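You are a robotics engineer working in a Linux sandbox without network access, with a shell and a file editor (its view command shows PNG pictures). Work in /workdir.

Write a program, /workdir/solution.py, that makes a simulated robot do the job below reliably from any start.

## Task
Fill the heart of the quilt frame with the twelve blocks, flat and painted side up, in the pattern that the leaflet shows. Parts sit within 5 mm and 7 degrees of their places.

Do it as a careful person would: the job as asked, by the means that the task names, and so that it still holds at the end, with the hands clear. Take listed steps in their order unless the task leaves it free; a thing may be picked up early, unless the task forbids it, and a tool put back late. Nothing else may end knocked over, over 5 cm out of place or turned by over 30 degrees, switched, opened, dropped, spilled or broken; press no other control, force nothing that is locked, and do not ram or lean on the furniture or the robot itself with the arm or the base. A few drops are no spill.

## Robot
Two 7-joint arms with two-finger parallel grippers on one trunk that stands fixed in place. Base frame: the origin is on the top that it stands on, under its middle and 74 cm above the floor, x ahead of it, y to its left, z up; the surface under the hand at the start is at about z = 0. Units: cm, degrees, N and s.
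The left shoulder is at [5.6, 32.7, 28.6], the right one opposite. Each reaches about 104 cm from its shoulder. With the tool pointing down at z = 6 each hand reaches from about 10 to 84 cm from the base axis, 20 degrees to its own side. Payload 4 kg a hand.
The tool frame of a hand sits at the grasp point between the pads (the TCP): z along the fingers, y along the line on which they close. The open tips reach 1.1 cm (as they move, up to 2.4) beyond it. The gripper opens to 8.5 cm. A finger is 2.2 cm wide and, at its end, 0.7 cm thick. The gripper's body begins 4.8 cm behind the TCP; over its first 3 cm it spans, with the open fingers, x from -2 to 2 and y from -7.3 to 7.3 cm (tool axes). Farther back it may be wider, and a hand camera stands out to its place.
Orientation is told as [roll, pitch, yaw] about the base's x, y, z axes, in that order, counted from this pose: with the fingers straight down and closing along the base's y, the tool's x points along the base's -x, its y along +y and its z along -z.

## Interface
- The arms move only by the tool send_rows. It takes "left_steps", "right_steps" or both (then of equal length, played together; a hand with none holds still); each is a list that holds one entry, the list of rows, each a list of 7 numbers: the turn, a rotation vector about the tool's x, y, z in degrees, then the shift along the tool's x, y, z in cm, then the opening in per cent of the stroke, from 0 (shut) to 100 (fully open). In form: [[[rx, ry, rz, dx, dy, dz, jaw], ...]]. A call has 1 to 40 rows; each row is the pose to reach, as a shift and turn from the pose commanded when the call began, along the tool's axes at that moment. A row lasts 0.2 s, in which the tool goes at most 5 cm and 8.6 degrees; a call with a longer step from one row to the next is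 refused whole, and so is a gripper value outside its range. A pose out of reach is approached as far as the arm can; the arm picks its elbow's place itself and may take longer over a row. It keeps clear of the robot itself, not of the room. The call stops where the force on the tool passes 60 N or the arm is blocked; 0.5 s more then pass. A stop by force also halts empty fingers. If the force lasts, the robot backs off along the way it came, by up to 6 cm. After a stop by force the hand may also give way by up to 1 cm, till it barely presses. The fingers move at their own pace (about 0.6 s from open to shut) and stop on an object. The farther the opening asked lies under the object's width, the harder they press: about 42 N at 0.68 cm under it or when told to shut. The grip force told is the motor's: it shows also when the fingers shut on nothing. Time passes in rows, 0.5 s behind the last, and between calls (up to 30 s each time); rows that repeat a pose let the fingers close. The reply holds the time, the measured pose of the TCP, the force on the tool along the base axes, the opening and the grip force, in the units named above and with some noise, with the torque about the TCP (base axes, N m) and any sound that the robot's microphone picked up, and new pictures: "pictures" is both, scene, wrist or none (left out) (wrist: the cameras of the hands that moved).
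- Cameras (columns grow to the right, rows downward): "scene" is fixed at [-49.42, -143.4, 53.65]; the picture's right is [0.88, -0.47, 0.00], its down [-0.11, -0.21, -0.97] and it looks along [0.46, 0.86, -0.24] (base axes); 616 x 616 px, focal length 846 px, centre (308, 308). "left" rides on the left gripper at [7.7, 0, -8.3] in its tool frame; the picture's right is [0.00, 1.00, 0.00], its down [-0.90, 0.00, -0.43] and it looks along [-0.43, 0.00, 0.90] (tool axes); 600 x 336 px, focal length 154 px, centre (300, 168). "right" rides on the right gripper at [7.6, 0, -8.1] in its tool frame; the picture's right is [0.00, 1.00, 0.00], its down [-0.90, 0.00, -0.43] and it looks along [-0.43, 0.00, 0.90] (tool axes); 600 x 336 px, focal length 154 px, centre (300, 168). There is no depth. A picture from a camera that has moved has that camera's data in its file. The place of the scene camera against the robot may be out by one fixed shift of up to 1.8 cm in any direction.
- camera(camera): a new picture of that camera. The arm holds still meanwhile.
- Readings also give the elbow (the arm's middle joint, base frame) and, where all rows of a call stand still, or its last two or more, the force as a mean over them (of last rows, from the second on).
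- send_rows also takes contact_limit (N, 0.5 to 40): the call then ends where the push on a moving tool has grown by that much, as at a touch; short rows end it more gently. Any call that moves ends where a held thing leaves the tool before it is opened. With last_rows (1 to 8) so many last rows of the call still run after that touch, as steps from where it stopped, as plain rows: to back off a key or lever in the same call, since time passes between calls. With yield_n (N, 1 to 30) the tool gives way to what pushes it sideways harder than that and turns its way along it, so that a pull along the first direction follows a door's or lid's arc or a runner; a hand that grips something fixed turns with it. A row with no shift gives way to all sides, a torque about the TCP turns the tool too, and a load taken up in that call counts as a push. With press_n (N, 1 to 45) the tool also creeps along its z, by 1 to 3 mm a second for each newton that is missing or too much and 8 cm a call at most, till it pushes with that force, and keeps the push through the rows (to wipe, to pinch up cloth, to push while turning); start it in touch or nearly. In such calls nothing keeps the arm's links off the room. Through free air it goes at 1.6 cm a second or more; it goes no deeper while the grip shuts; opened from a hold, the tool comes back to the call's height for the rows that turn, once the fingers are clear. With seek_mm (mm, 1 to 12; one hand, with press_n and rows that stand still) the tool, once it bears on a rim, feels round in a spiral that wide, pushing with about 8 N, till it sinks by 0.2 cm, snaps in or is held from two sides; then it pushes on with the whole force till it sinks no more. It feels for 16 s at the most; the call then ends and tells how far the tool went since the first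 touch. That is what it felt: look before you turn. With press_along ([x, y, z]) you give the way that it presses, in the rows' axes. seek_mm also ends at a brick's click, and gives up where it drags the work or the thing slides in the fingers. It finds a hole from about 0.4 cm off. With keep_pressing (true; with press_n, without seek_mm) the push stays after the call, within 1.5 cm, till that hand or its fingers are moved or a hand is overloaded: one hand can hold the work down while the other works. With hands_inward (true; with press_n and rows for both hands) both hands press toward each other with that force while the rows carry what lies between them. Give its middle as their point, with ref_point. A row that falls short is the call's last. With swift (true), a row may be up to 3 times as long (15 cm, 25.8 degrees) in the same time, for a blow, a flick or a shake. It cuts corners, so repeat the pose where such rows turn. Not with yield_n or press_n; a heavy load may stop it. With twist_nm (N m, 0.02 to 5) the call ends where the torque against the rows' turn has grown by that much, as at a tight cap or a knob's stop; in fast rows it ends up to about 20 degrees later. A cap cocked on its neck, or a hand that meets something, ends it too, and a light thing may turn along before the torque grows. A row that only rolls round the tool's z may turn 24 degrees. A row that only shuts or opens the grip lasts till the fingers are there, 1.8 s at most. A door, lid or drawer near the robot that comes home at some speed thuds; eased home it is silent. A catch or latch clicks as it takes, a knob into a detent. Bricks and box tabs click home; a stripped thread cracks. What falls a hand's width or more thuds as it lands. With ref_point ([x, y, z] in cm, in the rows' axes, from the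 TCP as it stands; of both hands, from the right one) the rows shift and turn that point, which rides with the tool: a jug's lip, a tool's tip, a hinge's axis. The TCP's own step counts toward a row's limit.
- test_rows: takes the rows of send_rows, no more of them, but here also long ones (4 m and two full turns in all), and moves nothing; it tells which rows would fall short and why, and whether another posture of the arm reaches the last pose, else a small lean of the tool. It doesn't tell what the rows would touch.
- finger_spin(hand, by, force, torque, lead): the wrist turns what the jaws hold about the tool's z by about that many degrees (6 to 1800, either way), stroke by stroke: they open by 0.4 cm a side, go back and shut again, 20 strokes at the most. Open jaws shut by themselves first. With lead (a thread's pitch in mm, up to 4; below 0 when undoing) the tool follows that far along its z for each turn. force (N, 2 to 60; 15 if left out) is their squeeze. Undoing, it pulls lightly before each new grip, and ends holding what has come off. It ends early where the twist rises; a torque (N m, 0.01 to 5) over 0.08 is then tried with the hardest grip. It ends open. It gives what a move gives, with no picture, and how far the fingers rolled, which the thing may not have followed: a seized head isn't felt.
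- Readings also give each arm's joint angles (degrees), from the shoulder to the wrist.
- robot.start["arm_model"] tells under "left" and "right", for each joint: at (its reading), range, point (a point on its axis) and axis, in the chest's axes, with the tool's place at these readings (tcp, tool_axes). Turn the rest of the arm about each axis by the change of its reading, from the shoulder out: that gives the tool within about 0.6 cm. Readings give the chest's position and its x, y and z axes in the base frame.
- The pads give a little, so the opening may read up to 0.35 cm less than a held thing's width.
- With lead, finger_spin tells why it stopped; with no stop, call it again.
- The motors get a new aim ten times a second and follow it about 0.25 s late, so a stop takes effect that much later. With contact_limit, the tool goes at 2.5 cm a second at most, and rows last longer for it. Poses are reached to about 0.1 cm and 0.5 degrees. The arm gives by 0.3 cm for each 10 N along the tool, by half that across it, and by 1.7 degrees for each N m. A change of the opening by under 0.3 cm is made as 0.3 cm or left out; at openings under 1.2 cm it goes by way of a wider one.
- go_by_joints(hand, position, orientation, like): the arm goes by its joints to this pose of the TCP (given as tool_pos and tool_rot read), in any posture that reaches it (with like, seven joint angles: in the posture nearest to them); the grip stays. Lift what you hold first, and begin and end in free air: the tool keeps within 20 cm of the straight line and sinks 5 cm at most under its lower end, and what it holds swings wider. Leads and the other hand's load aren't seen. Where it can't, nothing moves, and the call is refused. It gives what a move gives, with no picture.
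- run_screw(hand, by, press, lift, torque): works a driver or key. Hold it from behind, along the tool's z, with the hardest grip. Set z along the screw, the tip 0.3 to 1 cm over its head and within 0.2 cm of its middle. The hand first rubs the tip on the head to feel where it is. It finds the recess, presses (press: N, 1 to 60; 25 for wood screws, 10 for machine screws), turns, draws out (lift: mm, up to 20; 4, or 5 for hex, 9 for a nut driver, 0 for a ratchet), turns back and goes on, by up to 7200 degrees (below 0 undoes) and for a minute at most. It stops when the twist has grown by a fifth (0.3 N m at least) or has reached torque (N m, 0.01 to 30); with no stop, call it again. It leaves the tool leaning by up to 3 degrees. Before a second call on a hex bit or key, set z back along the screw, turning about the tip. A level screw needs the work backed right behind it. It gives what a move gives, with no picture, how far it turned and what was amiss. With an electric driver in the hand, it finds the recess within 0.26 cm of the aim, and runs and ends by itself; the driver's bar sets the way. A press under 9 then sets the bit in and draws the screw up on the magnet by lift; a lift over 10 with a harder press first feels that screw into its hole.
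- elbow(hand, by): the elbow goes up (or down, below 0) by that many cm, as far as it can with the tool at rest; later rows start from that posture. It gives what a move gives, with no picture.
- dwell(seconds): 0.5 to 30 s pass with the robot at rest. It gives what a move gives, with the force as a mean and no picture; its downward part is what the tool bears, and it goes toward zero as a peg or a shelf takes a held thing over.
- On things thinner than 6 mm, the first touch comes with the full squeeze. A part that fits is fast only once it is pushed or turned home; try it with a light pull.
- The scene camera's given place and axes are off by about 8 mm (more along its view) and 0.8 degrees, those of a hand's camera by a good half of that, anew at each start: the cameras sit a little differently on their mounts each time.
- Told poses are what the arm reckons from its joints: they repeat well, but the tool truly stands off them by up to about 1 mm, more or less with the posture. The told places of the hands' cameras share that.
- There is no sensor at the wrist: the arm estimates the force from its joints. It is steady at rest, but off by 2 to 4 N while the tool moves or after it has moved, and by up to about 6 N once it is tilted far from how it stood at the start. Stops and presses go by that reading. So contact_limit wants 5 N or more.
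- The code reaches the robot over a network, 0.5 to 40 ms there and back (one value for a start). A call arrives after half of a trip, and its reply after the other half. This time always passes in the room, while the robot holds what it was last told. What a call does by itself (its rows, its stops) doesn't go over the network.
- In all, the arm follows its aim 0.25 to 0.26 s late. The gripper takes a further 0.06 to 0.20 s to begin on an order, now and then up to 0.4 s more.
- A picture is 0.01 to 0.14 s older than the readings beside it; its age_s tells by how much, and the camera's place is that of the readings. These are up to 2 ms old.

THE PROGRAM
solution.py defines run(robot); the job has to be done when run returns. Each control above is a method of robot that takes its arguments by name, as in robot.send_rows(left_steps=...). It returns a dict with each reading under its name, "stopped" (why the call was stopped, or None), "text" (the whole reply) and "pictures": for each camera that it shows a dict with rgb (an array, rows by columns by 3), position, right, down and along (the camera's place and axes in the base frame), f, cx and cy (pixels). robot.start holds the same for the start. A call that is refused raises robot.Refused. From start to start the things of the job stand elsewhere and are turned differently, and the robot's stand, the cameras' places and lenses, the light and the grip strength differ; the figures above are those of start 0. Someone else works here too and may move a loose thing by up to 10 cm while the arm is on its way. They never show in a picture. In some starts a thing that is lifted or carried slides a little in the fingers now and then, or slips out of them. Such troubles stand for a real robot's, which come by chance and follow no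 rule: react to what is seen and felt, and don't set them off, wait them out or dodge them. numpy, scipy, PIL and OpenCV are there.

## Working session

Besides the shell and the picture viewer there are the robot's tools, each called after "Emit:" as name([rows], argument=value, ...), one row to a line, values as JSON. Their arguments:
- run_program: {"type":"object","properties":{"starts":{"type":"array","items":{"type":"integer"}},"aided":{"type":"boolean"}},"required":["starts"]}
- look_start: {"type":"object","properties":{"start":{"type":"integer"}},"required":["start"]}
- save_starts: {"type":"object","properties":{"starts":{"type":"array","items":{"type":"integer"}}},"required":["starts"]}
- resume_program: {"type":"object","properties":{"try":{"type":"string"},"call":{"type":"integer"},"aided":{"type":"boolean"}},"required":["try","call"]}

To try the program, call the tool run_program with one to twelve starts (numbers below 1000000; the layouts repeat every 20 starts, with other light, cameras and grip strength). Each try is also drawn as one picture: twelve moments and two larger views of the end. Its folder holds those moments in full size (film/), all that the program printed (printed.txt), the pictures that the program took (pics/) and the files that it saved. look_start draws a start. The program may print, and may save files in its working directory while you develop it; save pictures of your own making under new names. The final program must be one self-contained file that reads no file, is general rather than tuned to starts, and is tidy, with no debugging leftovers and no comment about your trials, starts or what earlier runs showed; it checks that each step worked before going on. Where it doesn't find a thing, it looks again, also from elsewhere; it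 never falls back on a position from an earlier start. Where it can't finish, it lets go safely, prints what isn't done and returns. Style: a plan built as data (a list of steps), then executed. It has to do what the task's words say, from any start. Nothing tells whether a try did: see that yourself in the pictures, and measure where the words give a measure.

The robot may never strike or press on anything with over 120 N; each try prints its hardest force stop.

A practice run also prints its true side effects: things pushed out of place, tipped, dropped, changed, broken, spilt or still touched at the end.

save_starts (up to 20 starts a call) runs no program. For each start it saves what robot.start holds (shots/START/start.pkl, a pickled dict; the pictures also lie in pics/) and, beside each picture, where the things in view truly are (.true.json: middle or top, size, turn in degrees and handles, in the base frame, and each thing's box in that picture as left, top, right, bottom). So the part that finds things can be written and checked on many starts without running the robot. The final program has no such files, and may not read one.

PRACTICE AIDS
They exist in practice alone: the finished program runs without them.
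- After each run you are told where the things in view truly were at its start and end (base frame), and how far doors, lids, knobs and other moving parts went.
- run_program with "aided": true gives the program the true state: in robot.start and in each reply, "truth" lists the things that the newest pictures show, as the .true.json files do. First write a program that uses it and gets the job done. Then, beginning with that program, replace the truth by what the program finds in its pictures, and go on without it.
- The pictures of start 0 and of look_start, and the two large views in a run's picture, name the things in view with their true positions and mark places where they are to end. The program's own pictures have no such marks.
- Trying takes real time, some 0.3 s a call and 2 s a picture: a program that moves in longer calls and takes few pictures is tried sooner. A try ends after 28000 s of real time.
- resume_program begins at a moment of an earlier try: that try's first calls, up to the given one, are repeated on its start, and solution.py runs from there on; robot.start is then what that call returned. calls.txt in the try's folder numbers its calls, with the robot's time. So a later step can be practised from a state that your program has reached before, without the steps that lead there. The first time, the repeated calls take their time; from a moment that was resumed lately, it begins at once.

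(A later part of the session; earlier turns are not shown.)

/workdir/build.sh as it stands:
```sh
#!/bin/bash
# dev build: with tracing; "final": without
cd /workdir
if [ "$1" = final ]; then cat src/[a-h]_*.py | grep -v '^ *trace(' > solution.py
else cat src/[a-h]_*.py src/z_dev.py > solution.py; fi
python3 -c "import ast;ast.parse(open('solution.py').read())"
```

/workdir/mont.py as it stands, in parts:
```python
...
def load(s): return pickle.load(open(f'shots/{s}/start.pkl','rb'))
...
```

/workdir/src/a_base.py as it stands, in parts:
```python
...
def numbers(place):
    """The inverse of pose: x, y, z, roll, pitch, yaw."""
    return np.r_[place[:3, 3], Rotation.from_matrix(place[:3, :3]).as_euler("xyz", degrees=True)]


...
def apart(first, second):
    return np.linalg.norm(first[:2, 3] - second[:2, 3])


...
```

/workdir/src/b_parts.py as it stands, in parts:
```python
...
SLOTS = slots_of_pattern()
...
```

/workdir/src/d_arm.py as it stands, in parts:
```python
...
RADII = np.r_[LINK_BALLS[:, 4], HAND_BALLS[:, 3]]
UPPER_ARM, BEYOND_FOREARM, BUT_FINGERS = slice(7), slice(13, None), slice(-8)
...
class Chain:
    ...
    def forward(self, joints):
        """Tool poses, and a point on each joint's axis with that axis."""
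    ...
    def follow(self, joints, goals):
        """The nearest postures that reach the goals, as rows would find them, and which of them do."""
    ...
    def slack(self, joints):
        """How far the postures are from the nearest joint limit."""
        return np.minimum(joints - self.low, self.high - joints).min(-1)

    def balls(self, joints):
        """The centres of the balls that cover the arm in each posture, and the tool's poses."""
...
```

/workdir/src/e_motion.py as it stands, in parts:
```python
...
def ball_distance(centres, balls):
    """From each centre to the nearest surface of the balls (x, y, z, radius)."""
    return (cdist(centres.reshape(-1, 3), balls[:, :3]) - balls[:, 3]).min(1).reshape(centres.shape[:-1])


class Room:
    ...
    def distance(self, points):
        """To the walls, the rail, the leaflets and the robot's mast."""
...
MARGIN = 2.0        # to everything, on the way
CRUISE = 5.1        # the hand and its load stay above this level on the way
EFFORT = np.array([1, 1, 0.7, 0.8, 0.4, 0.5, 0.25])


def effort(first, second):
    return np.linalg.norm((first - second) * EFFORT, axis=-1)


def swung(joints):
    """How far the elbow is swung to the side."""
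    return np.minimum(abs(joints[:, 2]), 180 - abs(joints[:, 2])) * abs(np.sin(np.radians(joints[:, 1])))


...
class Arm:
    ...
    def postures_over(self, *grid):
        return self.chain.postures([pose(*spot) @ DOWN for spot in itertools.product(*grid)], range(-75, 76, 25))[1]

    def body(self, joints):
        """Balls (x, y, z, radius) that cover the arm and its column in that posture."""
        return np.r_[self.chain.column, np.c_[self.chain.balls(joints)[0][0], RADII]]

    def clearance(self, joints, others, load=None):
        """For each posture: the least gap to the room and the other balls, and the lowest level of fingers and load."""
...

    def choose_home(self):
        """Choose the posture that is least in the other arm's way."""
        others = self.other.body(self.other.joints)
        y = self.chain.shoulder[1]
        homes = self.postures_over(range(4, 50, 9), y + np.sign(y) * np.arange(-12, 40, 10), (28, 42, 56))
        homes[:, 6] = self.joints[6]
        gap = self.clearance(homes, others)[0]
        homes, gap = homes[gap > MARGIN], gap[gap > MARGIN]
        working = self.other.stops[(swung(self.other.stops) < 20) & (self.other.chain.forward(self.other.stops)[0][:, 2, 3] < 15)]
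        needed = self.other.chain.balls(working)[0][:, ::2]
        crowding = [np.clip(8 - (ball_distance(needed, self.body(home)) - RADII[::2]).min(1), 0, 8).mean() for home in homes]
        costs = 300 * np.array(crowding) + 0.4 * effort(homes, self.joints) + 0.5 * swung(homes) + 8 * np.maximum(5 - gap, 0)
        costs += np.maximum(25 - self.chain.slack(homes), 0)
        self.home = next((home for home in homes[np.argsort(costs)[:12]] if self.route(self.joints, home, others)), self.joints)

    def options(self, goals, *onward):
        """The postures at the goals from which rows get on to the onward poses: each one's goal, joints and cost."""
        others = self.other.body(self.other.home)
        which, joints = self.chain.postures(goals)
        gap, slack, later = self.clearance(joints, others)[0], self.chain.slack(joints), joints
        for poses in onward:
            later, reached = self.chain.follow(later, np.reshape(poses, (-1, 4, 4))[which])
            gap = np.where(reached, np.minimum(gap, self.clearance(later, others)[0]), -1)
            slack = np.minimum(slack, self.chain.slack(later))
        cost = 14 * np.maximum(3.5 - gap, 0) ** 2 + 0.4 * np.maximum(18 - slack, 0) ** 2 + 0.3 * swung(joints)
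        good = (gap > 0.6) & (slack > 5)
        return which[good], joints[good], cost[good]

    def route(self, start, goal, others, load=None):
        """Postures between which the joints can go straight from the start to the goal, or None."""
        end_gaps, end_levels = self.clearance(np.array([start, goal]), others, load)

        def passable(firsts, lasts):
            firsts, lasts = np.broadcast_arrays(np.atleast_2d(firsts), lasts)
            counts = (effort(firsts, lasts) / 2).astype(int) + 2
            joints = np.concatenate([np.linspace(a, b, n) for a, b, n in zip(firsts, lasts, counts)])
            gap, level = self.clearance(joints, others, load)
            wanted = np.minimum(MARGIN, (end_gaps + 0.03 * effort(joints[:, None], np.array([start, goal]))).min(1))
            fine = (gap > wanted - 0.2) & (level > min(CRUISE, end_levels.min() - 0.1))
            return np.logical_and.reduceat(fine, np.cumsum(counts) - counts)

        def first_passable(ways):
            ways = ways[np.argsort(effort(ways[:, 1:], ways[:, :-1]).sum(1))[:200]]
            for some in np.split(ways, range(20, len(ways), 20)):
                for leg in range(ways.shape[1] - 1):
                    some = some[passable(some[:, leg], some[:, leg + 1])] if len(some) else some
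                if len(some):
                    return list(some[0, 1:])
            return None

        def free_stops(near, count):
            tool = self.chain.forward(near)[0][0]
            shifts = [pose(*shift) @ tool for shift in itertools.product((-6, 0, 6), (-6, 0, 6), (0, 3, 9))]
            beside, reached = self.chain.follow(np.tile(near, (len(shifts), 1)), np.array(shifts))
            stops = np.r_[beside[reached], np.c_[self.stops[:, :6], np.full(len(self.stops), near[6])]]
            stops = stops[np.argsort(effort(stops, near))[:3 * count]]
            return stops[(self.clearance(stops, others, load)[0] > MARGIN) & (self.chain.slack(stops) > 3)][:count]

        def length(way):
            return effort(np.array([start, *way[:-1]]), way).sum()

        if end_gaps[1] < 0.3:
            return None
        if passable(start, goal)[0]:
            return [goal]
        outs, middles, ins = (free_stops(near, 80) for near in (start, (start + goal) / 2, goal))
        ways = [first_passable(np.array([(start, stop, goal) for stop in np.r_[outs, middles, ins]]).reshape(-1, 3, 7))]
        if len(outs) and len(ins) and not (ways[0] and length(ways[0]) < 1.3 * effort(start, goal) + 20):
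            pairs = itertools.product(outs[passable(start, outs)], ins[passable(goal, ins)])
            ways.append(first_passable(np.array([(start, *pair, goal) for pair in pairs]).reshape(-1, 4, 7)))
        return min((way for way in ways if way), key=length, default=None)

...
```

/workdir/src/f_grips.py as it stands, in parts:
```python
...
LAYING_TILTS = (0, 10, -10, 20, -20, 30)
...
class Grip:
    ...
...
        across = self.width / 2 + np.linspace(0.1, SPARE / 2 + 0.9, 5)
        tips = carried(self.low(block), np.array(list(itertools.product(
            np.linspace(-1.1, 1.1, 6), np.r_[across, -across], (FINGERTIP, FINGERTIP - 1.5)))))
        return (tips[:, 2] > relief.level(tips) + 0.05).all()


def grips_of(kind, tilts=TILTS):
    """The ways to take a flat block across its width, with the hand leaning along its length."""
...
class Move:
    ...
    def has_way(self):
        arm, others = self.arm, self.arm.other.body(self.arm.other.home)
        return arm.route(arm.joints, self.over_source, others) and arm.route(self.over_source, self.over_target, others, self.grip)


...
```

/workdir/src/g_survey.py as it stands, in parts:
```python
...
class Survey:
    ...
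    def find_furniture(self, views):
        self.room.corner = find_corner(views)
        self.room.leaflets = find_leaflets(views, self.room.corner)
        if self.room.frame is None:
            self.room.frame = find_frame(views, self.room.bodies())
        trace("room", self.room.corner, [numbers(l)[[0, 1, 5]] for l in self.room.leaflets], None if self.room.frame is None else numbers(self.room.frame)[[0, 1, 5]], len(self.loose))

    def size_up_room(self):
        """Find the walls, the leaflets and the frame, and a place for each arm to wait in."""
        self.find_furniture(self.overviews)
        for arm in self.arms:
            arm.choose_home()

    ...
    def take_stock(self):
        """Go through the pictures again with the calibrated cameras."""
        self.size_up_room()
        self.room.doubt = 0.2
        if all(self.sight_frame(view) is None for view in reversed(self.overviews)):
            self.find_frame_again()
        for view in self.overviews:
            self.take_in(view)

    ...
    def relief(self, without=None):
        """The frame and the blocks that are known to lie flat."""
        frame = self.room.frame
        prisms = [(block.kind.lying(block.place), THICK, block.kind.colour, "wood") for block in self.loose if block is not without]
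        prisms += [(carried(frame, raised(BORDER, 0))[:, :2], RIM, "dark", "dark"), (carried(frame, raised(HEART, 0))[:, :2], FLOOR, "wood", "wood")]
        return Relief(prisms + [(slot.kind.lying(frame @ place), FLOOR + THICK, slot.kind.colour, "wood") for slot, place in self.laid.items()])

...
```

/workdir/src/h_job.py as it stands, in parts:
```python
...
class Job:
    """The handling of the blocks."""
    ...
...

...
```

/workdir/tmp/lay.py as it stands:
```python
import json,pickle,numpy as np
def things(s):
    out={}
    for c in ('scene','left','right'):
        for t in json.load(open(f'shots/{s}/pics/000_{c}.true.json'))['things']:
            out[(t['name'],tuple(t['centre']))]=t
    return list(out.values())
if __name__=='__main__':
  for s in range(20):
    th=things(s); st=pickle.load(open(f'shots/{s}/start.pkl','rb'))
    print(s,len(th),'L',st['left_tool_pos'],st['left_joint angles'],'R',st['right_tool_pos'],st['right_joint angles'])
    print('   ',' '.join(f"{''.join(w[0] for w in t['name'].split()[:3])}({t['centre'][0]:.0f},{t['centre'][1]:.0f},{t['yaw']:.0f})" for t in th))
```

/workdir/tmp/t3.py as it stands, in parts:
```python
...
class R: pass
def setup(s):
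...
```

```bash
        """Press on a block in its slot, and feel and see whether it lies flat there."""
        high = self.press(arm, touching(slot.kind.top(place), arm.aim))
        arm.rise(2)
        arm.set_opening(slot.kind.width + SPARE)
        if high > 0.22:
            return self.survey.distrust(slot)
        view = arm.look()
        if (frame := self.survey.sight_frame(view)) is None:
            return self.survey.find_frame_again()
        self.survey.check_laid(view, frame)

    def easiest(self, moves):
        """The easiest of the moves for which the way is free; after each setback, another one."""
        moves = sorted(moves, key=lambda move: move.cost)[:12]
        skipped = self.setbacks % max(len(moves), 1)
        return next((move for move in moves[skipped:] + moves[:skipped] if move.has_way()), None)

    def moves_into(self, slot, source, relief):
        grips = [grip for grip in grips_of(slot.kind, LAYING_TILTS) if grip.fits(source, relief)]
        return moves_of(self.arms, grips, source, [self.room.frame @ slot.place @ turn for turn in slot.kind.turns])

    def staging_move(self, block, slot, most):
        """A move to a free spot, from which the block gets to its slot at no more than that cost; or None."""
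        relief = self.survey.relief(block)
        grips = [grip for grip in grips_of(block.kind) if grip.fits(block.place, relief)]
        targets = [lifted(place, THICK) for place in self.places_on_table(block.kind, block.place, 4)]
        best = {}
        for move in moves_of(self.arms, grips, block.place, targets):
            best.setdefault(id(move.target), move)
        moves = []
        for move in list(best.values())[:16]:
            onward = self.moves_into(slot, move.target, relief)
            if onward and onward[0].cost < most:
                move.cost += onward[0].cost
                moves.append(move)
        return self.easiest(moves)

    def advance(self, slot):
        """Bring a block into the slot, or else to where it can be taken there from."""
        blocks = self.survey.find(slot.kind)
        sources = {move: block for block in blocks for move in self.moves_into(slot, block.place, self.survey.relief(block))}
        move = self.easiest(sources)
        block = sources.get(move, blocks[self.setbacks % len(blocks)])
        if (not move or move.cost > 220) and (staging := self.staging_move(block, slot, move.cost - 80 if move else np.inf)):
            if self.fetch(block, staging):
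                self.set_down(staging.arm, staging.target)
        elif not move:
            self.draw_out(block)
        elif self.fetch(block, move):
            self.insert(move.arm, slot)

    # -------- putting right

    def retrieve(self, stray):
        """Bring a stray one stage nearer to lying flat, in its slot or on the table."""
        kind, survey = stray.kind, self.survey
        place = survey.locate(stray)
        trace("stray", kind.name, stray.spot, None if place is None else numbers(place))
        if place is None:
            return survey.strays.remove(stray)
        stray.spot = kind.top(place)[:2]
        for slot in (slot for slot in SLOTS if slot.kind is kind and slot not in survey.laid):
            goal = kind.like(self.room.frame @ slot.place, place)
            if self.easings[slot] < 3 and apart(place, goal) < 2 and np.trace(between(goal, place)) > 3.85 and place[2, 3] < goal[2, 3] + 1.2:
                self.easings[slot] += 1
                return self.ease_in(stray, slot, place, goal)
        relief = survey.relief()
        grips = [grip for grip in any_grips_of(kind, place) if grip.fits(place, relief)]
        stands = [(spot @ attitude, cost) for spot in self.places_on_table(kind, place, 2)[::2] for attitude, cost in attitudes_of(kind, place)]
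        move = self.easiest(moves_of(self.arms, sorted(grips, key=lambda grip: grip.cost)[:24], place,
                                     [lifted(stand, Room.CLUTTER) for stand, _ in stands], [cost for _, cost in stands]))
        if not move:
            return self.slide(*self.hover_to_slide(kind.top(place), self.shifts_into_the_open(kind, place, relief)))
        trace("retrieve", move.arm.side, "width", move.grip.width, "lean %.0f" % slope(move.grip.low(place) @ DOWN), "to", numbers(move.target), "cost %.0f" % move.cost)
        move.arm.set_opening(move.grip.width + SPARE)
        move.arm.travel(move.over_source)
        survey.strays.remove(stray)
        self.pick(move.arm, move.grip, place)
        move.arm.travel(move.over_target)
        self.set_down(move.arm, lifted(move.target, -Room.CLUTTER))

    def ease_in(self, stray, slot, place, goal):
        """Slide a block that lies partly in its slot home, a little farther where it hangs on an edge."""
        kind = slot.kind
        downhill = unit(place[:2, 2]) * 0.2 if slope(place) > 2 else (0, 0)
        shift = pose(*downhill) @ level(goal, 0) @ np.linalg.inv(level(place @ pose(z=-THICK), 0))
        arm, touch, shift = self.hover_to_slide(kind.top(place), [shift])
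        self.slide(arm, touch, shift)
        self.survey.strays.remove(stray)
        self.survey.laid[slot] = slot.place
        self.press_home(arm, slot, goal)

    # -------- the steps of the plan

    def lay(self, slot):
        """Fill a slot, and put right whatever goes wrong on the way."""
        self.setbacks, self.easings = 0, Counter()
        for _ in range(ROUNDS):
            holding = [arm for arm in self.arms if arm.load]
            empty = [due for due in SLOTS[:SLOTS.index(slot) + 1] if due not in self.survey.laid]
            try:
                if holding:
                    self.put_away(holding[0])
                elif self.survey.strays:
                    self.retrieve(self.survey.strays[-1])
                elif empty:
                    self.advance(empty[0])
                else:
                    return
            except Slipped as slip:
                trace("SLIPPED", slip, slip.spot)
                self.survey.strays.append(Stray(slip.kind, slip.spot))
            except Trouble as trouble:
                trace("TROUBLE", trouble)
                self.setbacks += 1
                if self.setbacks > SETBACKS:
                    raise
        raise Trouble("it doesn't come to lie in its slot")

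    def check_pattern(self):
        for _ in range(3):
            if self.survey.inspect():
                return
            self.lay(SLOTS[-1])
        raise Trouble("not all blocks are seen to lie in their slots")

    def clear_hands(self):
        """Put down whatever the hands hold, and take them away from the work."""
        for arm in self.arms:
            with suppress(Trouble):
                if arm.load:
                    self.put_away(arm)
            with suppress(Trouble):
                if arm.load:
                    self.set_down(arm, level(arm.load.block(arm.tool), THICK))
            arm.rise(3)
        for arm in self.arms:
            with suppress(NoWay):
                arm.go_home()


def run(robot):
    job = Job(robot)
    survey, (left, right) = job.survey, job.arms
    plan = [("size up the room", survey.size_up_room),
            ("calibrate the right camera", survey.calibrate_camera, right),
            ("calibrate the left camera", survey.calibrate_camera, left),
            ("find the frame and the blocks", survey.take_stock),
            *[(f"lay the {slot.name} block", job.lay, slot) for slot in SLOTS],
            ("check the pattern", job.check_pattern),
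            ("take the hands away", job.clear_hands)]
    for done, (name, step, *arguments) in enumerate(plan):
        try:
            step(*arguments)
        except Trouble as trouble:
            print(f"Could not {name}: {trouble}.")
            print("Not done: " + "; ".join(name for name, *_ in plan[done:-1]) + ".")
            with suppress(Trouble):
                job.clear_hands()
            return
    print("All twelve blocks lie in the heart.")
E
python3 - <<'E'
def sub(path, old, new):
    s=open(path).read(); assert s.count(old)==1,(path,old,s.count(old)); open(path,'w').write(s.replace(old,new))
sub('src/a_base.py','import itertools\nfrom dataclasses import dataclass\n','import itertools\nfrom collections import Counter\nfrom contextlib import suppress\nfrom dataclasses import dataclass\nfrom functools import cached_property\n')
sub('src/b_parts.py','''    @property
    def turns(self):''','''    @property
    def radius(self):
        return np.linalg.norm(self.outline, axis=1).max()

    @cached_property
    def turns(self):''')
sub('src/b_parts.py','''    def has(self, outline):''','''    @cached_property
    def skin(self):
        """Points all over the block, a little under its surface."""
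        outline = grown(self.outline, -0.15)
        rings = [np.linspace(a, b, int(np.linalg.norm(b - a) / 0.6) + 1, endpoint=False) for a, b in zip(outline, np.roll(outline, -1, 0))]
        ring = np.concatenate(rings)
        faces = np.r_[ring, ring[::2] * 0.65, ring[::4] * 0.3]
        return np.r_[prism(faces, -THICK, 0), raised(ring, -THICK / 2)]

    def top(self, place):
        """The point of its surface that is straight above its middle."""
        middle, up = np.r_[centre_of(self.outline), -THICK / 2], place[2, :3]
        normals = np.r_[raised(normals_of(self.outline), 0), [(0, 0, 1), (0, 0, -1)]]
        depths = ((self.corners - middle) @ normals.T).max(0)
        return carried(place, middle + up / (normals @ up / depths).max())

    def has(self, outline):''')
sub('src/b_parts.py','''    place: np.ndarray       # in the frame
''','''    place: np.ndarray       # in the frame

    def holds(self, place):
        """Whether a block that lies flat at that place in the frame is well within the task's bounds."""
        return apart(place, self.place) < 0.4 and abs(numbers(between(self.place, place))[5]) < 4.5
''')
s=open('src/c_vision.py').read()
a=s.index('def centre_of('); b=s.index('def match_outline')
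c=s[a:b]; open('src/c_vision.py','w').write(s[:a]+s[b:]+'''

# ---------------------------------------------------------------- blocks that lie anyhow

STRAY_RANGE = 14    # a block that has fallen or been moved lies this near to where it was


class Relief:
    """Things that lie flat on the table, from above. Each is an outline, a level and the colours of its top and sides."""
    FINE = CELL / 4

    def __init__(self, prisms):
        self.levels, self.tops, self.sides = map(np.array, zip((0.0, "table", "table"), *(entry[1:] for entry in prisms)))
        self.map = np.zeros(np.array(MAP.shape[:2]) * 4, np.uint8)
        for index, (outline, *_) in enumerate(prisms, 1):
            cv2.fillPoly(self.map, [np.round((outline - MAP[0, 0])[:, ::-1] / self.FINE * 16).astype(np.int32)], index, shift=4)

    def thing(self, points):
        cells = np.clip(np.round((points[..., :2] - MAP[0, 0]) / self.FINE).astype(int), 0, np.array(self.map.shape) - 1)
        return self.map[cells[..., 0], cells[..., 1]]

    def level(self, points):
        return self.levels[self.thing(points)]


def find_stray(kind, spot, views, relief, bodies):
    return None
''')
sub('src/a_base.py','def rectangle(',c+'def rectangle(')
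sub('src/f_grips.py','''    def fits(self, block, ground):
        """Whether the open fingers stay above the ground, which tells the level of the things at any points."""''','''    @property
    def bite(self):
        """How far the fingertips reach under the painted face."""
        return -carried(self.place, raised(rectangle(1.1, 1), FINGERTIP))[:, 2].min()

    def fits(self, block, relief):
        """Whether the open fingers stay above the things beside the block."""''')
sub('src/f_grips.py','ground(tips)','relief.level(tips)')
sub('src/g_survey.py','''    spot: np.ndarray
    tries: int = 0
''','''    spot: np.ndarray
''')
sub('src/h_job.py','''        self.setbacks = 0

''','''        self.setbacks, self.easings = 0, Counter()

''')
E
cat > tmp/t3.py <<'E'
exec(open('/workdir/tmp/dbg.py').read())
import time; sys.path.insert(0,'/workdir/tmp')
from lay import things
class R: pass
def setup(s):
    rb=R(); rb.start=pickle.load(open(f'/workdir/shots/{s}/start.pkl','rb'))
    job=Job(rb); job.survey.size_up_room(); room=job.room
    room.corner=np.round(room.corner/5)*5-0.2; room.doubt=0.2
    th=things(s); fr=[t for t in th if t['name']=='quilt frame'][0]; room.frame=pose(*fr['centre'][:2],yaw=fr['yaw'])
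    for t in th:
        if t['name']=='leaflet': room.leaflets=[l for l in room.leaflets if abs(l[1,3]-t['centre'][1])>20]+[pose(*t['centre'][:2],yaw=t['yaw']+90)@pose(-9.65)]
    for t in th:
        if 'block' not in t['name']: continue
        k=[x for x in KINDS if t['name'].startswith(x.name)][0]
        job.survey.loose.append(Block(k,pose(*t['centre'][:2],THICK,yaw=t['yaw'])@pose(-(k.outline[:,0].max()+k.outline[:,0].min())/2)))
    job.survey.bare[:]=True
    for a in job.arms: a.choose_home(); a.joints=a.home
    return job,th
if __name__=='__main__':
  for s in map(int,sys.argv[1:]) if sys.argv[1:] else range(20):
    t0=time.time(); job,th=setup(s); room=job.room; A=job.arms
    out=[]
    for b in job.survey.loose:
        k=b.kind; sl=[x for x in SLOTS if x.kind is k][0]; c=b.place[:2,3]; tag=f"{k.name[:8]}({c[0]:.0f},{c[1]:.0f})"
        m=job.easiest(job.moves_into(sl,b.place,job.survey.relief(b)))
        if m and m.cost<=220: continue
        st=job.staging_move(b,sl,m.cost-80 if m else np.inf)
        if st: out.append(f"{tag} stage {m.cost if m else 0:.0f}->{st.cost:.0f}")
        elif m: out.append(f"{tag} {m.cost:.0f}")
        else:
            sh=job.shifts_into_the_open(k,b.place,job.survey.relief(b)); out.append(f"[{tag} draw {[x[:2,3].round() for x in sh[:2]]}]")
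    print(s,A[0].chain.forward(A[0].home)[0][0,:3,3].round(),' '.join(out),'%.0fs'%(time.time()-t0),flush=True)
E
./build.sh && timeout 550 python3 tmp/t3.py 0 2 5 7 10 12 13 19
```

```text
0 [13. 31. 42.] [pink sli(33,45) draw [array([ 2., -6.]), array([ 4., -4.])]] 37s
2 [13. 31. 42.] teal wid(16,-37) stage 0->552 [pink sli(56,34) draw [array([-4.,  4.]), array([-3.,  5.])]] 12s
5 [22. 51. 42.] pink lon(32,49) stage 0->182 19s
7 [40. 51. 28.] red shor(31,5) stage 0->344 red shor(45,40) 270 pink sli(25,25) 251 pink sli(17,74) 302 30s
10 [22. 41. 42.] [pink lon(2,50) draw [array([-4., -4.]), array([-0., -3.])]] [red shor(0,23) draw [array([-3., -5.]), array([-4., -4.])]] 9s
12 [13. 31. 42.] [red shor(55,47) draw [array([-0., -6.]), array([ 2., -6.])]] 9s
13 [22. 41. 28.] [teal wid(17,42) draw [array([ 4., -4.]), array([ 3., -5.])]] [teal wid(14,-12) draw [array([ 3., -5.]), array([ 5., -3.])]] pink sli(21,-35) 262 white sq(39,29) stage 0->141 176s
19 [31. 41. 42.] pink lon(34,48) stage 249->327 [red shor(1,25) draw [array([-3., -5.]), array([-4., -4.])]] 11s
```

```bash
cd /workdir && cat > tmp/t5.py <<'E'
exec(open('/workdir/tmp/t3.py').read().split("if __name__")[0])
for s,near in ((13,(39,29)),(13,(14,-12)),(2,(16,-37)),(5,(32,49)),(0,(33,45))):
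    job,th=setup(s); b=min(job.survey.loose,key=lambda b:np.linalg.norm(b.place[:2,3]-near)); k=b.kind; sl=[x for x in SLOTS if x.kind is k][0]
    rel=job.survey.relief(b); G=grips_of(k,LAYING_TILTS)
    M=job.moves_into(sl,b.place,rel); print(s,k.name,'fit',sum(g.fits(b.place,rel) for g in G),'/',len(G),'moves',len(M),[a.home.round() for a in job.arms],job.room.corner,[numbers(l)[[0,1,5]] for l in job.room.leaflets])
    for m in M[:4]:
        a=m.arm; o=a.other.body(a.other.home); t0=time.time()
        r1=a.route(a.joints,m.over_source,o); t1=time.time(); r2=a.route(m.over_source,m.over_target,o,m.grip)
        print('  ',a.side,'%.0f'%m.cost,m.over_source.round(),m.over_target.round(),r1 and len(r1),r2 and len(r2),a.clearance(np.array([a.joints,m.over_source,m.over_target]),o,m.grip)[0],'%.1f %.1f'%(t1-t0,time.time()-t1))
E
timeout 550 python3 tmp/t5.py
```

```text
13 white square fit 24 / 24 moves 136 [array([ -27.,  -16.,    0.,  125.,    0.,   71., -168.]), array([ 17., -18.,  44.,  96.,  13.,  98., 135.])] [74.8 49.8] [array([ 54.8, -73.6,   0. ]), array([52.05,  7.53,  1.  ])]
   left 56 [   6.   23.   -0.  126.    0.   31. -126.] [ 46.  34.  -0. 103.   0.  43. -97.] None 1 [2.04 3.47 7.  ] 1.8 0.0
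   left 57 [  6.  23.  -0. 126.   0.  31. -36.] [ 46.  34.  -0. 103.   0.  43.  -7.] None 1 [2.04 3.47 7.  ] 1.8 0.0
   left 58 [  6.  23.  -0. 126.   0.  31. -36.] [ 46.  34.  -0. 103.   0.  43. -97.] None 1 [2.04 3.47 7.  ] 1.8 0.0
   left 59 [  6.  23.  -0. 126.  -0.  31.  54.] [ 46.  34.  -0. 103.  -0.  43.  83.] None 1 [2.04 3.47 7.  ] 2.0 0.0
13 teal wide slant fit 12 / 12 moves 30 [array([ -27.,  -16.,    0.,  125.,    0.,   71., -168.]), array([ 17., -18.,  44.,  96.,  13.,  98., 135.])] [74.8 49.8] [array([ 54.8, -73.6,   0. ]), array([52.05,  7.53,  1.  ])]
   left 58 [ 63.  38. -24. 101.  21.  46. -98.] [ 45.  38.  -0.  96.   0.  46. -96.] None 1 [2.04 4.54 7.  ] 1.9 0.0
   left 60 [ 63.  38. -24. 101.  21.  46.  82.] [45. 38. -0. 96. -0. 46. 84.] None 1 [2.04 4.54 7.  ] 2.0 0.0
   left 69 [ 79.  35.  -0. 102.   0.  43. -80.] [45. 38. -0. 96. -0. 46. 84.] None 1 [2.04 4.54 7.  ] 1.9 0.0
   left 73 [ 63.  38. -24. 101.  21.  46.  82.] [ 45.  38.  -0.  96.   0.  46. -96.] None 1 [2.04 4.54 7.  ] 1.8 0.0
2 teal wide slant fit 12 / 12 moves 0 [array([ -69.,  -40.,  -14.,  106.,  -10.,  113., -134.]), array([ 16., -18.,  44.,  96.,  13.,  97., 131.])] [64.8 49.8] [array([ 54.4, -74. ,   0. ]), array([51.95,  7.73,  1.  ])]
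5 pink long wedge fit 36 / 36 moves 0 [array([  16.,  -18.,   44.,   96.,   13.,   97., -144.]), array([ 16., -18.,  44.,  96.,  13.,  98., 133.])] [69.8 74.8] [array([ 48.8, -52. ,   0. ]), array([46.96, 29.21, -3.  ])]
0 pink slim slant fit 12 / 12 moves 0 [array([ -69.,  -40.,  -14.,  106.,  -10.,  113., -124.]), array([-28.,  12.,   0.,  98.,  -0.,  70., 140.])] [74.8 49.8] [array([ 54. , -71.2,   0. ]), array([53.55,  5.5 ,  0.  ])]
```

```bash
cd /workdir && cat > tmp/t5.py <<'E'
exec(open('/workdir/tmp/t3.py').read().split("if __name__")[0])
job,th=setup(13); a=job.arms[0]; o=a.other.body(a.other.home)
goal=np.array([6.,23,0,126,0,31,-126])
J=np.linspace(a.joints,goal,12); c,t=a.chain.balls(J)
d=a.room.distance(c)-RADII
print(a.clearance(J,o)[0]); print(d.argmin(1),d.min(1)); print(c[np.arange(12),d.argmin(1)])
print(a.chain.forward(J)[1][:,3])
E
timeout 550 python3 tmp/t5.py
```

```text
[2.04 1.47 0.95 0.53 0.21 0.02 0.07 0.39 0.93 1.64 2.47 3.38]
[28  3  3  3  3  3  3  3  3  3  3  3] [2.04 1.47 0.95 0.53 0.21 0.02 0.07 0.39 0.93 1.64 2.47 3.38]
[[20.85 45.26 31.5 ]
 [ 2.78 32.19 42.94]
 [ 3.58 32.67 43.11]
 [ 4.44 33.08 43.23]
 [ 5.34 33.39 43.3 ]
 [ 6.26 33.61 43.3 ]
 [ 7.2  33.74 43.25]
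 [ 8.15 33.77 43.14]
 [ 9.09 33.71 42.97]
 [10.01 33.54 42.75]
 [10.91 33.29 42.47]
 [11.78 32.94 42.14]]
[[-4.91 28.14 68.93]
 [-2.81 29.74 69.6 ]
 [-0.55 31.11 70.1 ]
 [ 1.85 32.25 70.45]
 [ 4.36 33.14 70.63]
 [ 6.94 33.76 70.64]
 [ 9.58 34.11 70.49]
 [12.23 34.19 70.18]
 [14.87 34.   69.7 ]
 [17.47 33.54 69.06]
 [19.99 32.81 68.26]
 [22.4  31.83 67.31]]
```

```bash
cd /workdir && python3 - <<'E'
def sub(path, old, new):
    s=open(path).read(); assert s.count(old)==1,(path,old,s.count(old)); open(path,'w').write(s.replace(old,new))
p='src/e_motion.py'
s=open(p).read()
a=s.index('    def choose_home(self)'); b=s.index('    def options(self')
s=s[:a]+'''    def passable(self, firsts, lasts, others, load=None, ends=None):
        """Whether the joints can go straight from the first postures to the last; near the way's ends, less room will do."""
        firsts, lasts = np.broadcast_arrays(np.atleast_2d(firsts), lasts)
        counts = (effort(firsts, lasts) / 2).astype(int) + 2
        joints = np.concatenate([np.linspace(a, b, n) for a, b, n in zip(firsts, lasts, counts)])
        gaps, levels = self.clearance(joints, others, load)
        least_gap, least_level = MARGIN, CRUISE
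        if ends is not None:
            end_gaps, end_levels = self.clearance(ends, others, load)
            least_gap = np.minimum(MARGIN, (end_gaps + 0.03 * effort(joints[:, None], ends)).min(1))
            least_level = min(CRUISE, end_levels.min() - 0.1)
        return np.logical_and.reduceat((gaps > least_gap - 0.2) & (levels > least_level), np.cumsum(counts) - counts)

    def working_postures(self):
        low = self.stops[(swung(self.stops) < 20) & (self.chain.forward(self.stops)[0][:, 2, 3] < 15)]
        return low[self.clearance(low, self.other.chain.column)[0] > MARGIN]

    def choose_home(self):
        """Choose a posture that is little in the other arm's way, and from which this one gets to its work easily."""
        others = self.other.body(self.other.joints)
        y = self.chain.shoulder[1]
        homes = self.postures_over(range(4, 50, 9), y + np.sign(y) * np.arange(-12, 40, 10), (28, 42, 56))
        homes[:, 6] = self.joints[6]
        gap = self.clearance(homes, others)[0]
        homes, gap = homes[gap > MARGIN], gap[gap > MARGIN]
        needed = self.other.chain.balls(self.other.working_postures())[0][:, ::2]
        crowding = [np.clip(8 - (ball_distance(needed, self.body(home)) - RADII[::2]).min(1), 0, 8).mean() for home in homes]
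        costs = 300 * np.array(crowding) + 0.4 * effort(homes, self.joints) + 0.5 * swung(homes) + 8 * np.maximum(5 - gap, 0)
        costs += np.maximum(25 - self.chain.slack(homes), 0)
        best, working = np.argsort(costs)[:40], self.working_postures()
        for i in best:
            nearest = working[np.argsort(effort(working, homes[i]))[:12]]
            costs[i] -= 120 * np.sqrt(self.passable(homes[i], nearest, self.other.chain.column).mean())
        self.home = next((home for home in homes[np.argsort(costs)[:8]] if self.route(self.joints, home, others)), self.joints)

'''+s[b:]
a=s.index('        end_gaps, end_levels = self.clearance(np.array([start, goal])'); b=s.index('        def first_passable')
s=s[:a]+'''        def passable(firsts, lasts):
            return self.passable(firsts, lasts, others, load, np.array([start, goal]))

'''+s[b:]
s=s.replace('''        if end_gaps[1] < 0.3:''','''        if self.clearance(goal, others, load)[0][0] < 0.3:''')
a=s.index('        def free_stops'); b=s.index('        def length(way)')
s=s[:a]+'''        def free_stops(near, count):
            tool = self.chain.forward(near)[0][0]
            nudged = near + NUDGES
            moved = np.tile(tool, (len(nudged), 1, 1))
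            moved[:, :3, 3] = self.chain.forward(nudged)[0][:, :3, 3]
            moved[:len(SHIFTS), :3, 3], nudged[:len(SHIFTS)] = tool[:3, 3] + SHIFTS, near
            beside, reached = self.chain.follow(nudged, moved)
            stops = np.r_[beside[reached], np.c_[self.stops[:, :6], np.full(len(self.stops), near[6])]]
            stops = stops[np.argsort(effort(stops, near))[:4 * count]]
            return stops[(self.clearance(stops, others, load)[0] > MARGIN) & (self.chain.slack(stops) > 3)][:count]

'''+s[b:]
s=s.replace('free_stops(near, 80)','free_stops(near, 120)')
s=s.replace('''EFFORT = np.array([1, 1, 0.7, 0.8, 0.4, 0.5, 0.25])
''','''EFFORT = np.array([1, 1, 0.7, 0.8, 0.4, 0.5, 0.25])
# Detours are sought by shifting the tool and by nudging the joints.
SHIFTS = np.array(list(itertools.product((-6, 0, 6), (-6, 0, 6), (0, 3, 9))))
NUDGES = np.random.default_rng(0).normal(size=(130, 7)) * [35, 16, 35, 14, 0, 0, 0]
''')
open(p,'w').write(s)
sub('src/g_survey.py','''        self.size_up_room()
        self.room.doubt = 0.2
''','''        self.room.doubt = 0.2
        self.size_up_room()
''')
E
sed -i 's/room.corner=np.round(room.corner\/5)\*5-0.2;/room.corner=np.maximum(np.round(room.corner\/5)*5-0.2,[74.8 if s!=10 else 0,0]);/' tmp/t3.py
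./build.sh && (timeout 550 python3 tmp/t3.py 0 1 2 3 4 5 6 7 8 9 > tmp/o1.txt & timeout 550 python3 tmp/t3.py 10 11 12 13 14 15 16 17 18 19 > tmp/o2.txt; wait; cat tmp/o1.txt tmp/o2.txt)
```

```text
0 [13. 31. 42.] [pink sli(33,45) draw [array([ 2., -6.]), array([ 4., -4.])]] white sq(18,-34) stage 270->235 94s
1 [22. 41. 28.] teal wid(18,-37) stage 261->331 [white sq(30,-24) draw [array([2., 0.]), array([1., 1.])]] 146s
2 [13. 31. 42.] teal wid(16,-37) stage 0->552 [pink sli(56,34) draw [array([-4.,  4.]), array([3., 5.])]] 43s
3 [13. 31. 42.] [pink sli(22,-31) draw [array([3., 0.]), array([3., 1.])]] white sq(17,43) stage 343->420 [red squa(21,-23) draw [array([2., 0.]), array([1., 1.])]] 220s
10 [22. 41. 28.] [pink lon(2,50) draw [array([-4., -4.]), array([-0., -3.])]] [red shor(0,23) draw [array([-3., -5.]), array([-4., -4.])]] 14s
11 [13. 31. 42.] white sq(17,40) stage 228->298 92s
12 [13. 31. 42.] [red shor(55,47) draw [array([-0., -6.]), array([ 2., -6.])]] [pink sli(61,35) draw [array([-1.,  1.]), array([-0.,  1.])]] 154s
13 [22. 41. 28.] [teal wid(17,42) draw [array([ 4., -4.]), array([ 3., -5.])]] [teal wid(14,-12) draw [array([ 3., -5.]), array([ 5., -3.])]] pink sli(21,-35) 263 white sq(39,29) stage 0->144 198s
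14 [49. 41. 28.]  6s
15 [40. 41. 28.]  6s
```

```bash
cd /workdir && export OMP_NUM_THREADS=1 OPENBLAS_NUM_THREADS=1; cat > tmp/t5.py <<'E'
exec(open('/workdir/tmp/t3.py').read().split("if __name__")[0])
for s,near in ((1,(30,-24)),(13,(39,29)),(3,(21,-23))):
    t0=time.time(); job,th=setup(s); print('setup %.1f'%(time.time()-t0)); b=min(job.survey.loose,key=lambda b:np.linalg.norm(b.place[:2,3]-near)); k=b.kind; sl=[x for x in SLOTS if x.kind is k][0]
    rel=job.survey.relief(b); G=grips_of(k,LAYING_TILTS); t0=time.time()
    M=job.moves_into(sl,b.place,rel); print(s,k.name,'fit',sum(g.fits(b.place,rel) for g in G),'/',len(G),'moves',len(M),'%.1fs'%(time.time()-t0),[a.home.round() for a in job.arms],job.room.corner,[numbers(l)[[0,1,5]] for l in job.room.leaflets])
    for m in M[:3]:
        a=m.arm; o=a.other.body(a.other.home); t0=time.time()
        r1=a.route(a.joints,m.over_source,o); t1=time.time(); r2=a.route(m.over_source,m.over_target,o,m.grip)
        print('  ',a.side,'%.0f'%m.cost,m.over_source.round(),m.over_target.round(),r1 and len(r1),r2 and len(r2),a.clearance(np.array([a.joints,m.over_source,m.over_target]),o,m.grip)[0],'%.1f %.1f'%(t1-t0,time.time()-t1))
E
timeout 550 python3 tmp/t5.py
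```

```text
setup 12.6
1 white square fit 24 / 24 moves 144 0.4s [array([ -81.,  -21.,  -34.,  124.,  -12.,   74., -145.]), array([ 27., -20.,  57., 120.,  17.,  72., 136.])] [74.8 49.8] [array([ 53.6, -73.2,   0. ]), array([53.25,  3.87, -1.  ])]
   left 75 [  67.   53.   -0.   63.    0.   64. -112.] [ 40.  32.  -0. 108.   0.  40. -87.] None 1 [2.07 7.9  6.91] 1.5 0.0
   left 76 [ 67.  53.  -0.  63.   0.  64. -22.] [ 40.  32.  -0. 108.   0.  40.   3.] None 1 [2.07 7.9  6.91] 1.7 0.0
   left 77 [67. 53. -0. 63.  0. 64. 68.] [ 40.  32.   0. 108.   0.  40.  93.] None 1 [2.07 7.9  6.91] 1.7 0.0
setup 12.6
13 white square fit 24 / 24 moves 136 0.4s [array([ -27.,  -16.,    0.,  125.,    0.,   71., -168.]), array([ 27., -20.,  57., 120.,  17.,  72., 135.])] [74.8 49.8] [array([ 54.8, -73.6,   0. ]), array([52.05,  7.53,  1.  ])]
   left 56 [   6.   23.   -0.  126.    0.   31. -126.] [ 46.  34.  -0. 103.   0.  43. -97.] None 1 [2.04 3.47 7.  ] 1.2 0.0
   left 57 [  6.  23.  -0. 126.   0.  31. -36.] [ 46.  34.  -0. 103.   0.  43.  -7.] None 1 [2.04 3.47 7.  ] 1.3 0.0
   left 58 [  6.  23.  -0. 126.   0.  31. -36.] [ 46.  34.  -0. 103.   0.  43. -97.] None 1 [2.04 3.47 7.  ] 1.3 0.0
setup 21.2
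3 red square fit 24 / 24 moves 97 0.3s [array([ -69.,  -40.,  -14.,  106.,  -10.,  113., -121.]), array([ 27., -20.,  57., 120.,  17.,  72., 131.])] [74.8 49.8] [array([ 54. , -72.4,   0. ]), array([52.06,  2.14, -2.  ])]
   left 75 [ 75.  48.  -0.  74.   0.  58. -41.] [ 44.  29.  -0. 115.   0.  36. -79.] None 1 [3.97 5.92 6.54] 1.6 0.0
   left 75 [  75.   48.   -0.   74.    0.   58. -131.] [ 44.  29.  -0. 115.   0.  36. -79.] None 1 [3.97 6.17 6.54] 1.6 0.0
   left 75 [ 75.  48.  -0.  74.   0.  58. -41.] [ 44.  29.  -0. 115.   0.  36.  11.] None 1 [3.97 5.92 6.54] 1.6 0.0
```

```bash
cd /workdir && export OMP_NUM_THREADS=1 OPENBLAS_NUM_THREADS=1; cat > tmp/t5.py <<'E'
exec(open('/workdir/tmp/t3.py').read().split("if __name__")[0])
job,th=setup(13); a=job.arms[0]; print(a.chain.low,a.chain.high,a.chain.shoulder)
J=np.array([[j,0,0,90,0,60,0] for j in range(-150,151,20)],float); c,t=a.chain.balls(J)
print((a.room.distance(c)-RADII)[:,:7].min(1))
for s in range(20):
    st=pickle.load(open(f'/workdir/shots/{s}/start.pkl','rb')); rb=R(); rb.start=st; job=Job(rb); job.survey.find_furniture(job.survey.overviews)
    print(s,np.round(st['left_joint angles']),np.round(st['right_joint angles']),job.room.corner, job.arms[0].chain.shoulder)
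E
timeout 550 python3 tmp/t5.py
```

```text
[-175. -126. -175.    2. -175. -117. -175.] [175. 126. 175. 145. 175. 117. 175.] [ 6.   33.01 28.58]
[1.03 0.92 0.76 0.58 0.4  0.25 0.13 0.07 0.07 0.15 0.28 0.44 0.62 0.8  0.94 1.05]
0 [-130.  -44.  -70.   91.  -42.  103. -124.] [  9.  35. -32.  68.  18.  81. 140.] [74.6 49.8] [ 6.   33.   28.57]
1 [-102.  -28.  -75.  111.  -28.   78. -145.] [ 41.  17.  -3.  83.   1.  80. 136.] [73.4 49. ] [ 6.   33.01 28.54]
2 [ -80.  -37.  -46.  129.  -26.   80. -134.] [ 48.  24.  -2.  81.   1.  75. 131.] [66.2 49.8] [ 6.01 33.01 28.6 ]
3 [-113.  -45.  -59.  110.  -38.   96. -121.] [ 48.  23.  -1.  70.   0.  87. 131.] [73.8 50.2] [ 6.01 33.   28.59]
4 [-106.  -37.  -70.  102.  -34.   92. -141.] [ 22.  27. -21.  81.  10.  73. 137.] [73.8 50.2] [ 6.01 33.   28.59]
5 [  24.   17.   60.   86.  -14.   86. -144.] [ 46.  20.  -1.  77.   0.  83. 133.] [70.2 73.8] [ 6.   33.   28.59]
6 [ -80.  -37.  -42.  126.  -24.   84. -133.] [ 47.  21.   0.  78.  -0.  81. 133.] [67.8 50.2] [ 5.99 33.01 28.57]
7 [ -47.    5.   29.   93.   -2.   83. -105.] [ 48.  22.   1.  76.  -0.  82. 133.] [74.6 89.4] [ 6.  33.  28.6]
8 [  -7.    5.   27.   92.   -2.   83. -146.] [ 51.  27.   1.  76.  -0.  76. 129.] [75.4 60.2] [ 6.   32.99 28.58]
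9 [ -90.  -21.  -61.  115.  -19.   77. -144.] [ 44.  19.  -1.  78.   0.  83. 135.] [70.6 51. ] [ 6.01 33.   28.57]
10 [-102.  -30.  -58.  121.  -25.   77. -126.] [ 48.  22.   1.  70.  -0.  88. 132.] [64.6 55. ] [ 6.01 33.   28.59]
11 [ -95.  -27.  -54.  107.  -21.   90. -136.] [ 52.  23.   6.  72.  -2.  84. 133.] [75. 49.] [ 6.01 33.01 28.58]
12 [-116.  -50.  -60.  117.  -42.   92. -114.] [ 49.  22.   1.  73.  -0.  84. 132.] [69.8 49.8] [ 5.99 33.   28.57]
13 [ -75.  -10.  -65.  104.   -9.   80. -168.] [ 39.  18.  -6.  88.   2.  73. 135.] [74.2 50.2] [ 6.   33.01 28.58]
14 [ -22.   23.   23.   80.   -9.   79. -134.] [ 51.  23.   4.  78.  -2.  78. 133.] [75.4 79.4] [ 6.02 33.   28.58]
15 [  17.   16.   48.  101.  -13.   69. -145.] [ 48.  23.  -1.  78.   0.  79. 132.] [74.2 59.8] [ 6.   32.99 28.58]
16 [-129.  -46.  -72.   98.  -44.   97. -123.] [ 47.  20.   1.  74.  -0.  85. 134.] [75.  50.2] [ 6.   33.   28.59]
17 [  10.   28.   52.   86.  -22.   77. -137.] [ 51.  26.  -0.  73.   0.  81. 129.] [69.  64.6] [ 6.   32.98 28.58]
18 [-131.  -40.  -66.   98.  -36.   99. -115.] [ 52.  25.   4.  77.  -2.  77. 132.] [73.4 49.4] [ 5.98 33.01 28.57]
19 [-133.  -39.  -62.   97.  -35.  102. -110.] [ 48.  23.  -1.  70.   0.  87. 131.] [69.4 54.6] [ 6.01 33.   28.58]
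```

```bash
cd /workdir && export OMP_NUM_THREADS=1 OPENBLAS_NUM_THREADS=1; python3 - <<'E'
def sub(path, old, new):
    s=open(path).read(); assert s.count(old)==1,(path,old,s.count(old)); open(path,'w').write(s.replace(old,new))
p='src/e_motion.py'
sub(p,'''    def working_postures(self):
        low = self.stops[(swung(self.stops) < 20) & (self.chain.forward(self.stops)[0][:, 2, 3] < 15)]
''','''    def attainable(self, joints):
        """Leave out postures that take a joint nearly all round, or the upper arm through the vertical where that is blocked."""
        upright = np.c_[self.chain.column[-1:, :2], self.chain.shoulder[2]] + np.outer(np.arange(0, self.chain.upper, 3), [0, 0, 1])
        blocked = self.room.distance(upright).min() < RADII[UPPER_ARM].max() + 1 + MARGIN
        return (abs(joints - self.home)[:, [0, 2]].max(1) < 200) & ~(blocked & (joints[:, 1] * self.joints[1] < 0))

    def working_postures(self):
        low = self.stops[(swung(self.stops) < 30) & (self.chain.forward(self.stops)[0][:, 2, 3] < 15) & self.attainable(self.stops)]
''')
sub(p,"homes, gap = homes[gap > MARGIN], gap[gap > MARGIN]","homes, gap = (values[(gap > MARGIN) & self.attainable(homes)] for values in (homes, gap))")
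sub(p,"good = (gap > 0.6) & (slack > 5)","good = (gap > 0.6) & (slack > 5) & self.attainable(joints)")
sub(p,"upright = np.c_[self.chain.column[-1:, :2], self.chain.shoulder[2]] + np.outer","upright = self.chain.shoulder + np.outer")
E
cat > tmp/t6.py <<'E'
exec(open('/workdir/tmp/t3.py').read().split("if __name__")[0])
for s in map(int,sys.argv[1:]):
    t0=time.time(); job,th=setup(s); t1=time.time(); out=[]; A=job.arms
    for b in job.survey.loose:
        k=b.kind; c=b.place[:2,3]; tag=f"{k.name[:8]}({c[0]:.0f},{c[1]:.0f})"
        sl=min([x for x in SLOTS if x.kind is k],key=lambda x:apart(job.room.frame@x.place,b.place))
        M=job.moves_into(sl,b.place,job.survey.relief(b))
        i=next((i for i,m in enumerate(M[:12]) if m.has_way()),None)
        if not M: out.append(f"[{tag}]")
        elif i is None: out.append(f"{tag} NOWAY {M[0].arm.side} {M[0].over_source.round()}")
        elif i or M[i].cost>200: out.append(f"{tag} #{i} {M[i].cost:.0f}")
    print(s,[(a.chain.forward(a.home)[0][0,:3,3].round(),a.home[:3].round()) for a in A][0],A[1].chain.forward(A[1].home)[0][0,:3,3].round(),' '.join(out),'%.0fs %.0fs'%(t1-t0,time.time()-t1),flush=True)
E
./build.sh && (timeout 550 python3 tmp/t6.py 0 1 2 3 4 5 6 7 8 9 > tmp/o1.txt & timeout 550 python3 tmp/t6.py 10 11 12 13 14 15 16 17 18 19 > tmp/o2.txt; wait; cat tmp/o1.txt tmp/o2.txt | sed 's/array//g')
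```

```text
0 (([22., 31., 42.]), ([-36., -23., -21.])) [ 49. -51.  28.] [pink sli(33,45)] red squa(16,27) #0 237 white sq(20,36) #0 223 4s 3s
1 (([22., 41., 28.]), ([-81., -21., -34.])) [ 22. -51.  28.] teal wid(18,-37) #0 261 4s 3s
2 (([22., 31., 42.]), ([-36., -23., -21.])) [ 22. -51.  28.] [teal wid(16,-37)] [pink sli(56,34)] red squa(17,35) #0 285 3s 2s
3 (([22., 31., 42.]), ([-36., -23., -21.])) [ 22. -51.  28.] white sq(17,43) #0 345 3s 2s
4 (([22., 41., 28.]), ([-81., -21., -34.])) [ 22. -51.  28.]  3s 3s
5 (([22., 51., 28.]), ([ 27., -20.,  57.])) [ 22. -51.  28.] [red shor(6,67)] 4s 2s
6 (([22., 31., 42.]), ([-36., -23., -21.])) [ 22. -51.  28.] [pink sli(26,43)] 4s 3s
7 (([31., 61., 28.]), ([-48.,  11.,   0.])) [ 40. -51.  28.] teal wid(60,79) #0 206 teal wid(41,13) #0 203 red shor(31,5) NOWAY left [  72.   45.   21.   93.    1.   70. -147.] red shor(45,40) #0 270 pink sli(25,25) #0 252 pink sli(17,74) #0 300 4s 5s
8 (([40., 41., 28.]), ([-13.,   8.,   0.])) [ 22. -51.  28.] [pink sli(18,33)] 4s 3s
9 (([22., 41., 28.]), ([-81., -21., -34.])) [ 22. -51.  28.] red shor(19,32) #0 300 4s 5s
10 (([22., 41., 28.]), ([-27., -16.,   0.])) [ 22. -51.  28.] [pink lon(2,50)] [red shor(0,23)] 4s 4s
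11 (([22., 31., 42.]), ([-36., -23., -21.])) [ 22. -51.  28.] red shor(28,42) #0 222 white sq(17,40) #0 225 3s 2s
12 (([22., 31., 42.]), ([-36., -23., -21.])) [ 22. -51.  28.] [red shor(55,47)] 3s 2s
13 (([22., 41., 28.]), ([-27., -16.,   0.])) [ 22. -51.  28.] [teal wid(17,42)] 4s 3s
14 (([49., 51., 28.]), ([-23.,  23.,   0.])) [ 40. -51.  28.]  4s 3s
15 (([40., 41., 28.]), ([-13.,   8.,   0.])) [ 22. -51.  28.] red squa(29,54) #0 211 4s 3s
16 (([22., 31., 42.]), ([-36., -23., -21.])) [ 22. -51.  28.]  4s 3s
17 (([22., 51., 42.]), ([ 17., -18.,  44.])) [ 22. -51.  28.] pink lon(35,59) #0 302 4s 3s
18 (([22., 31., 42.]), ([-36., -23., -21.])) [ 22. -51.  28.] red shor(37,44) #0 219 4s 4s
19 (([31., 41., 42.]), ([-93., -14., -55.])) [ 22. -51.  28.] pink lon(34,48) #0 253 [red shor(1,25)] 4s 4s
```

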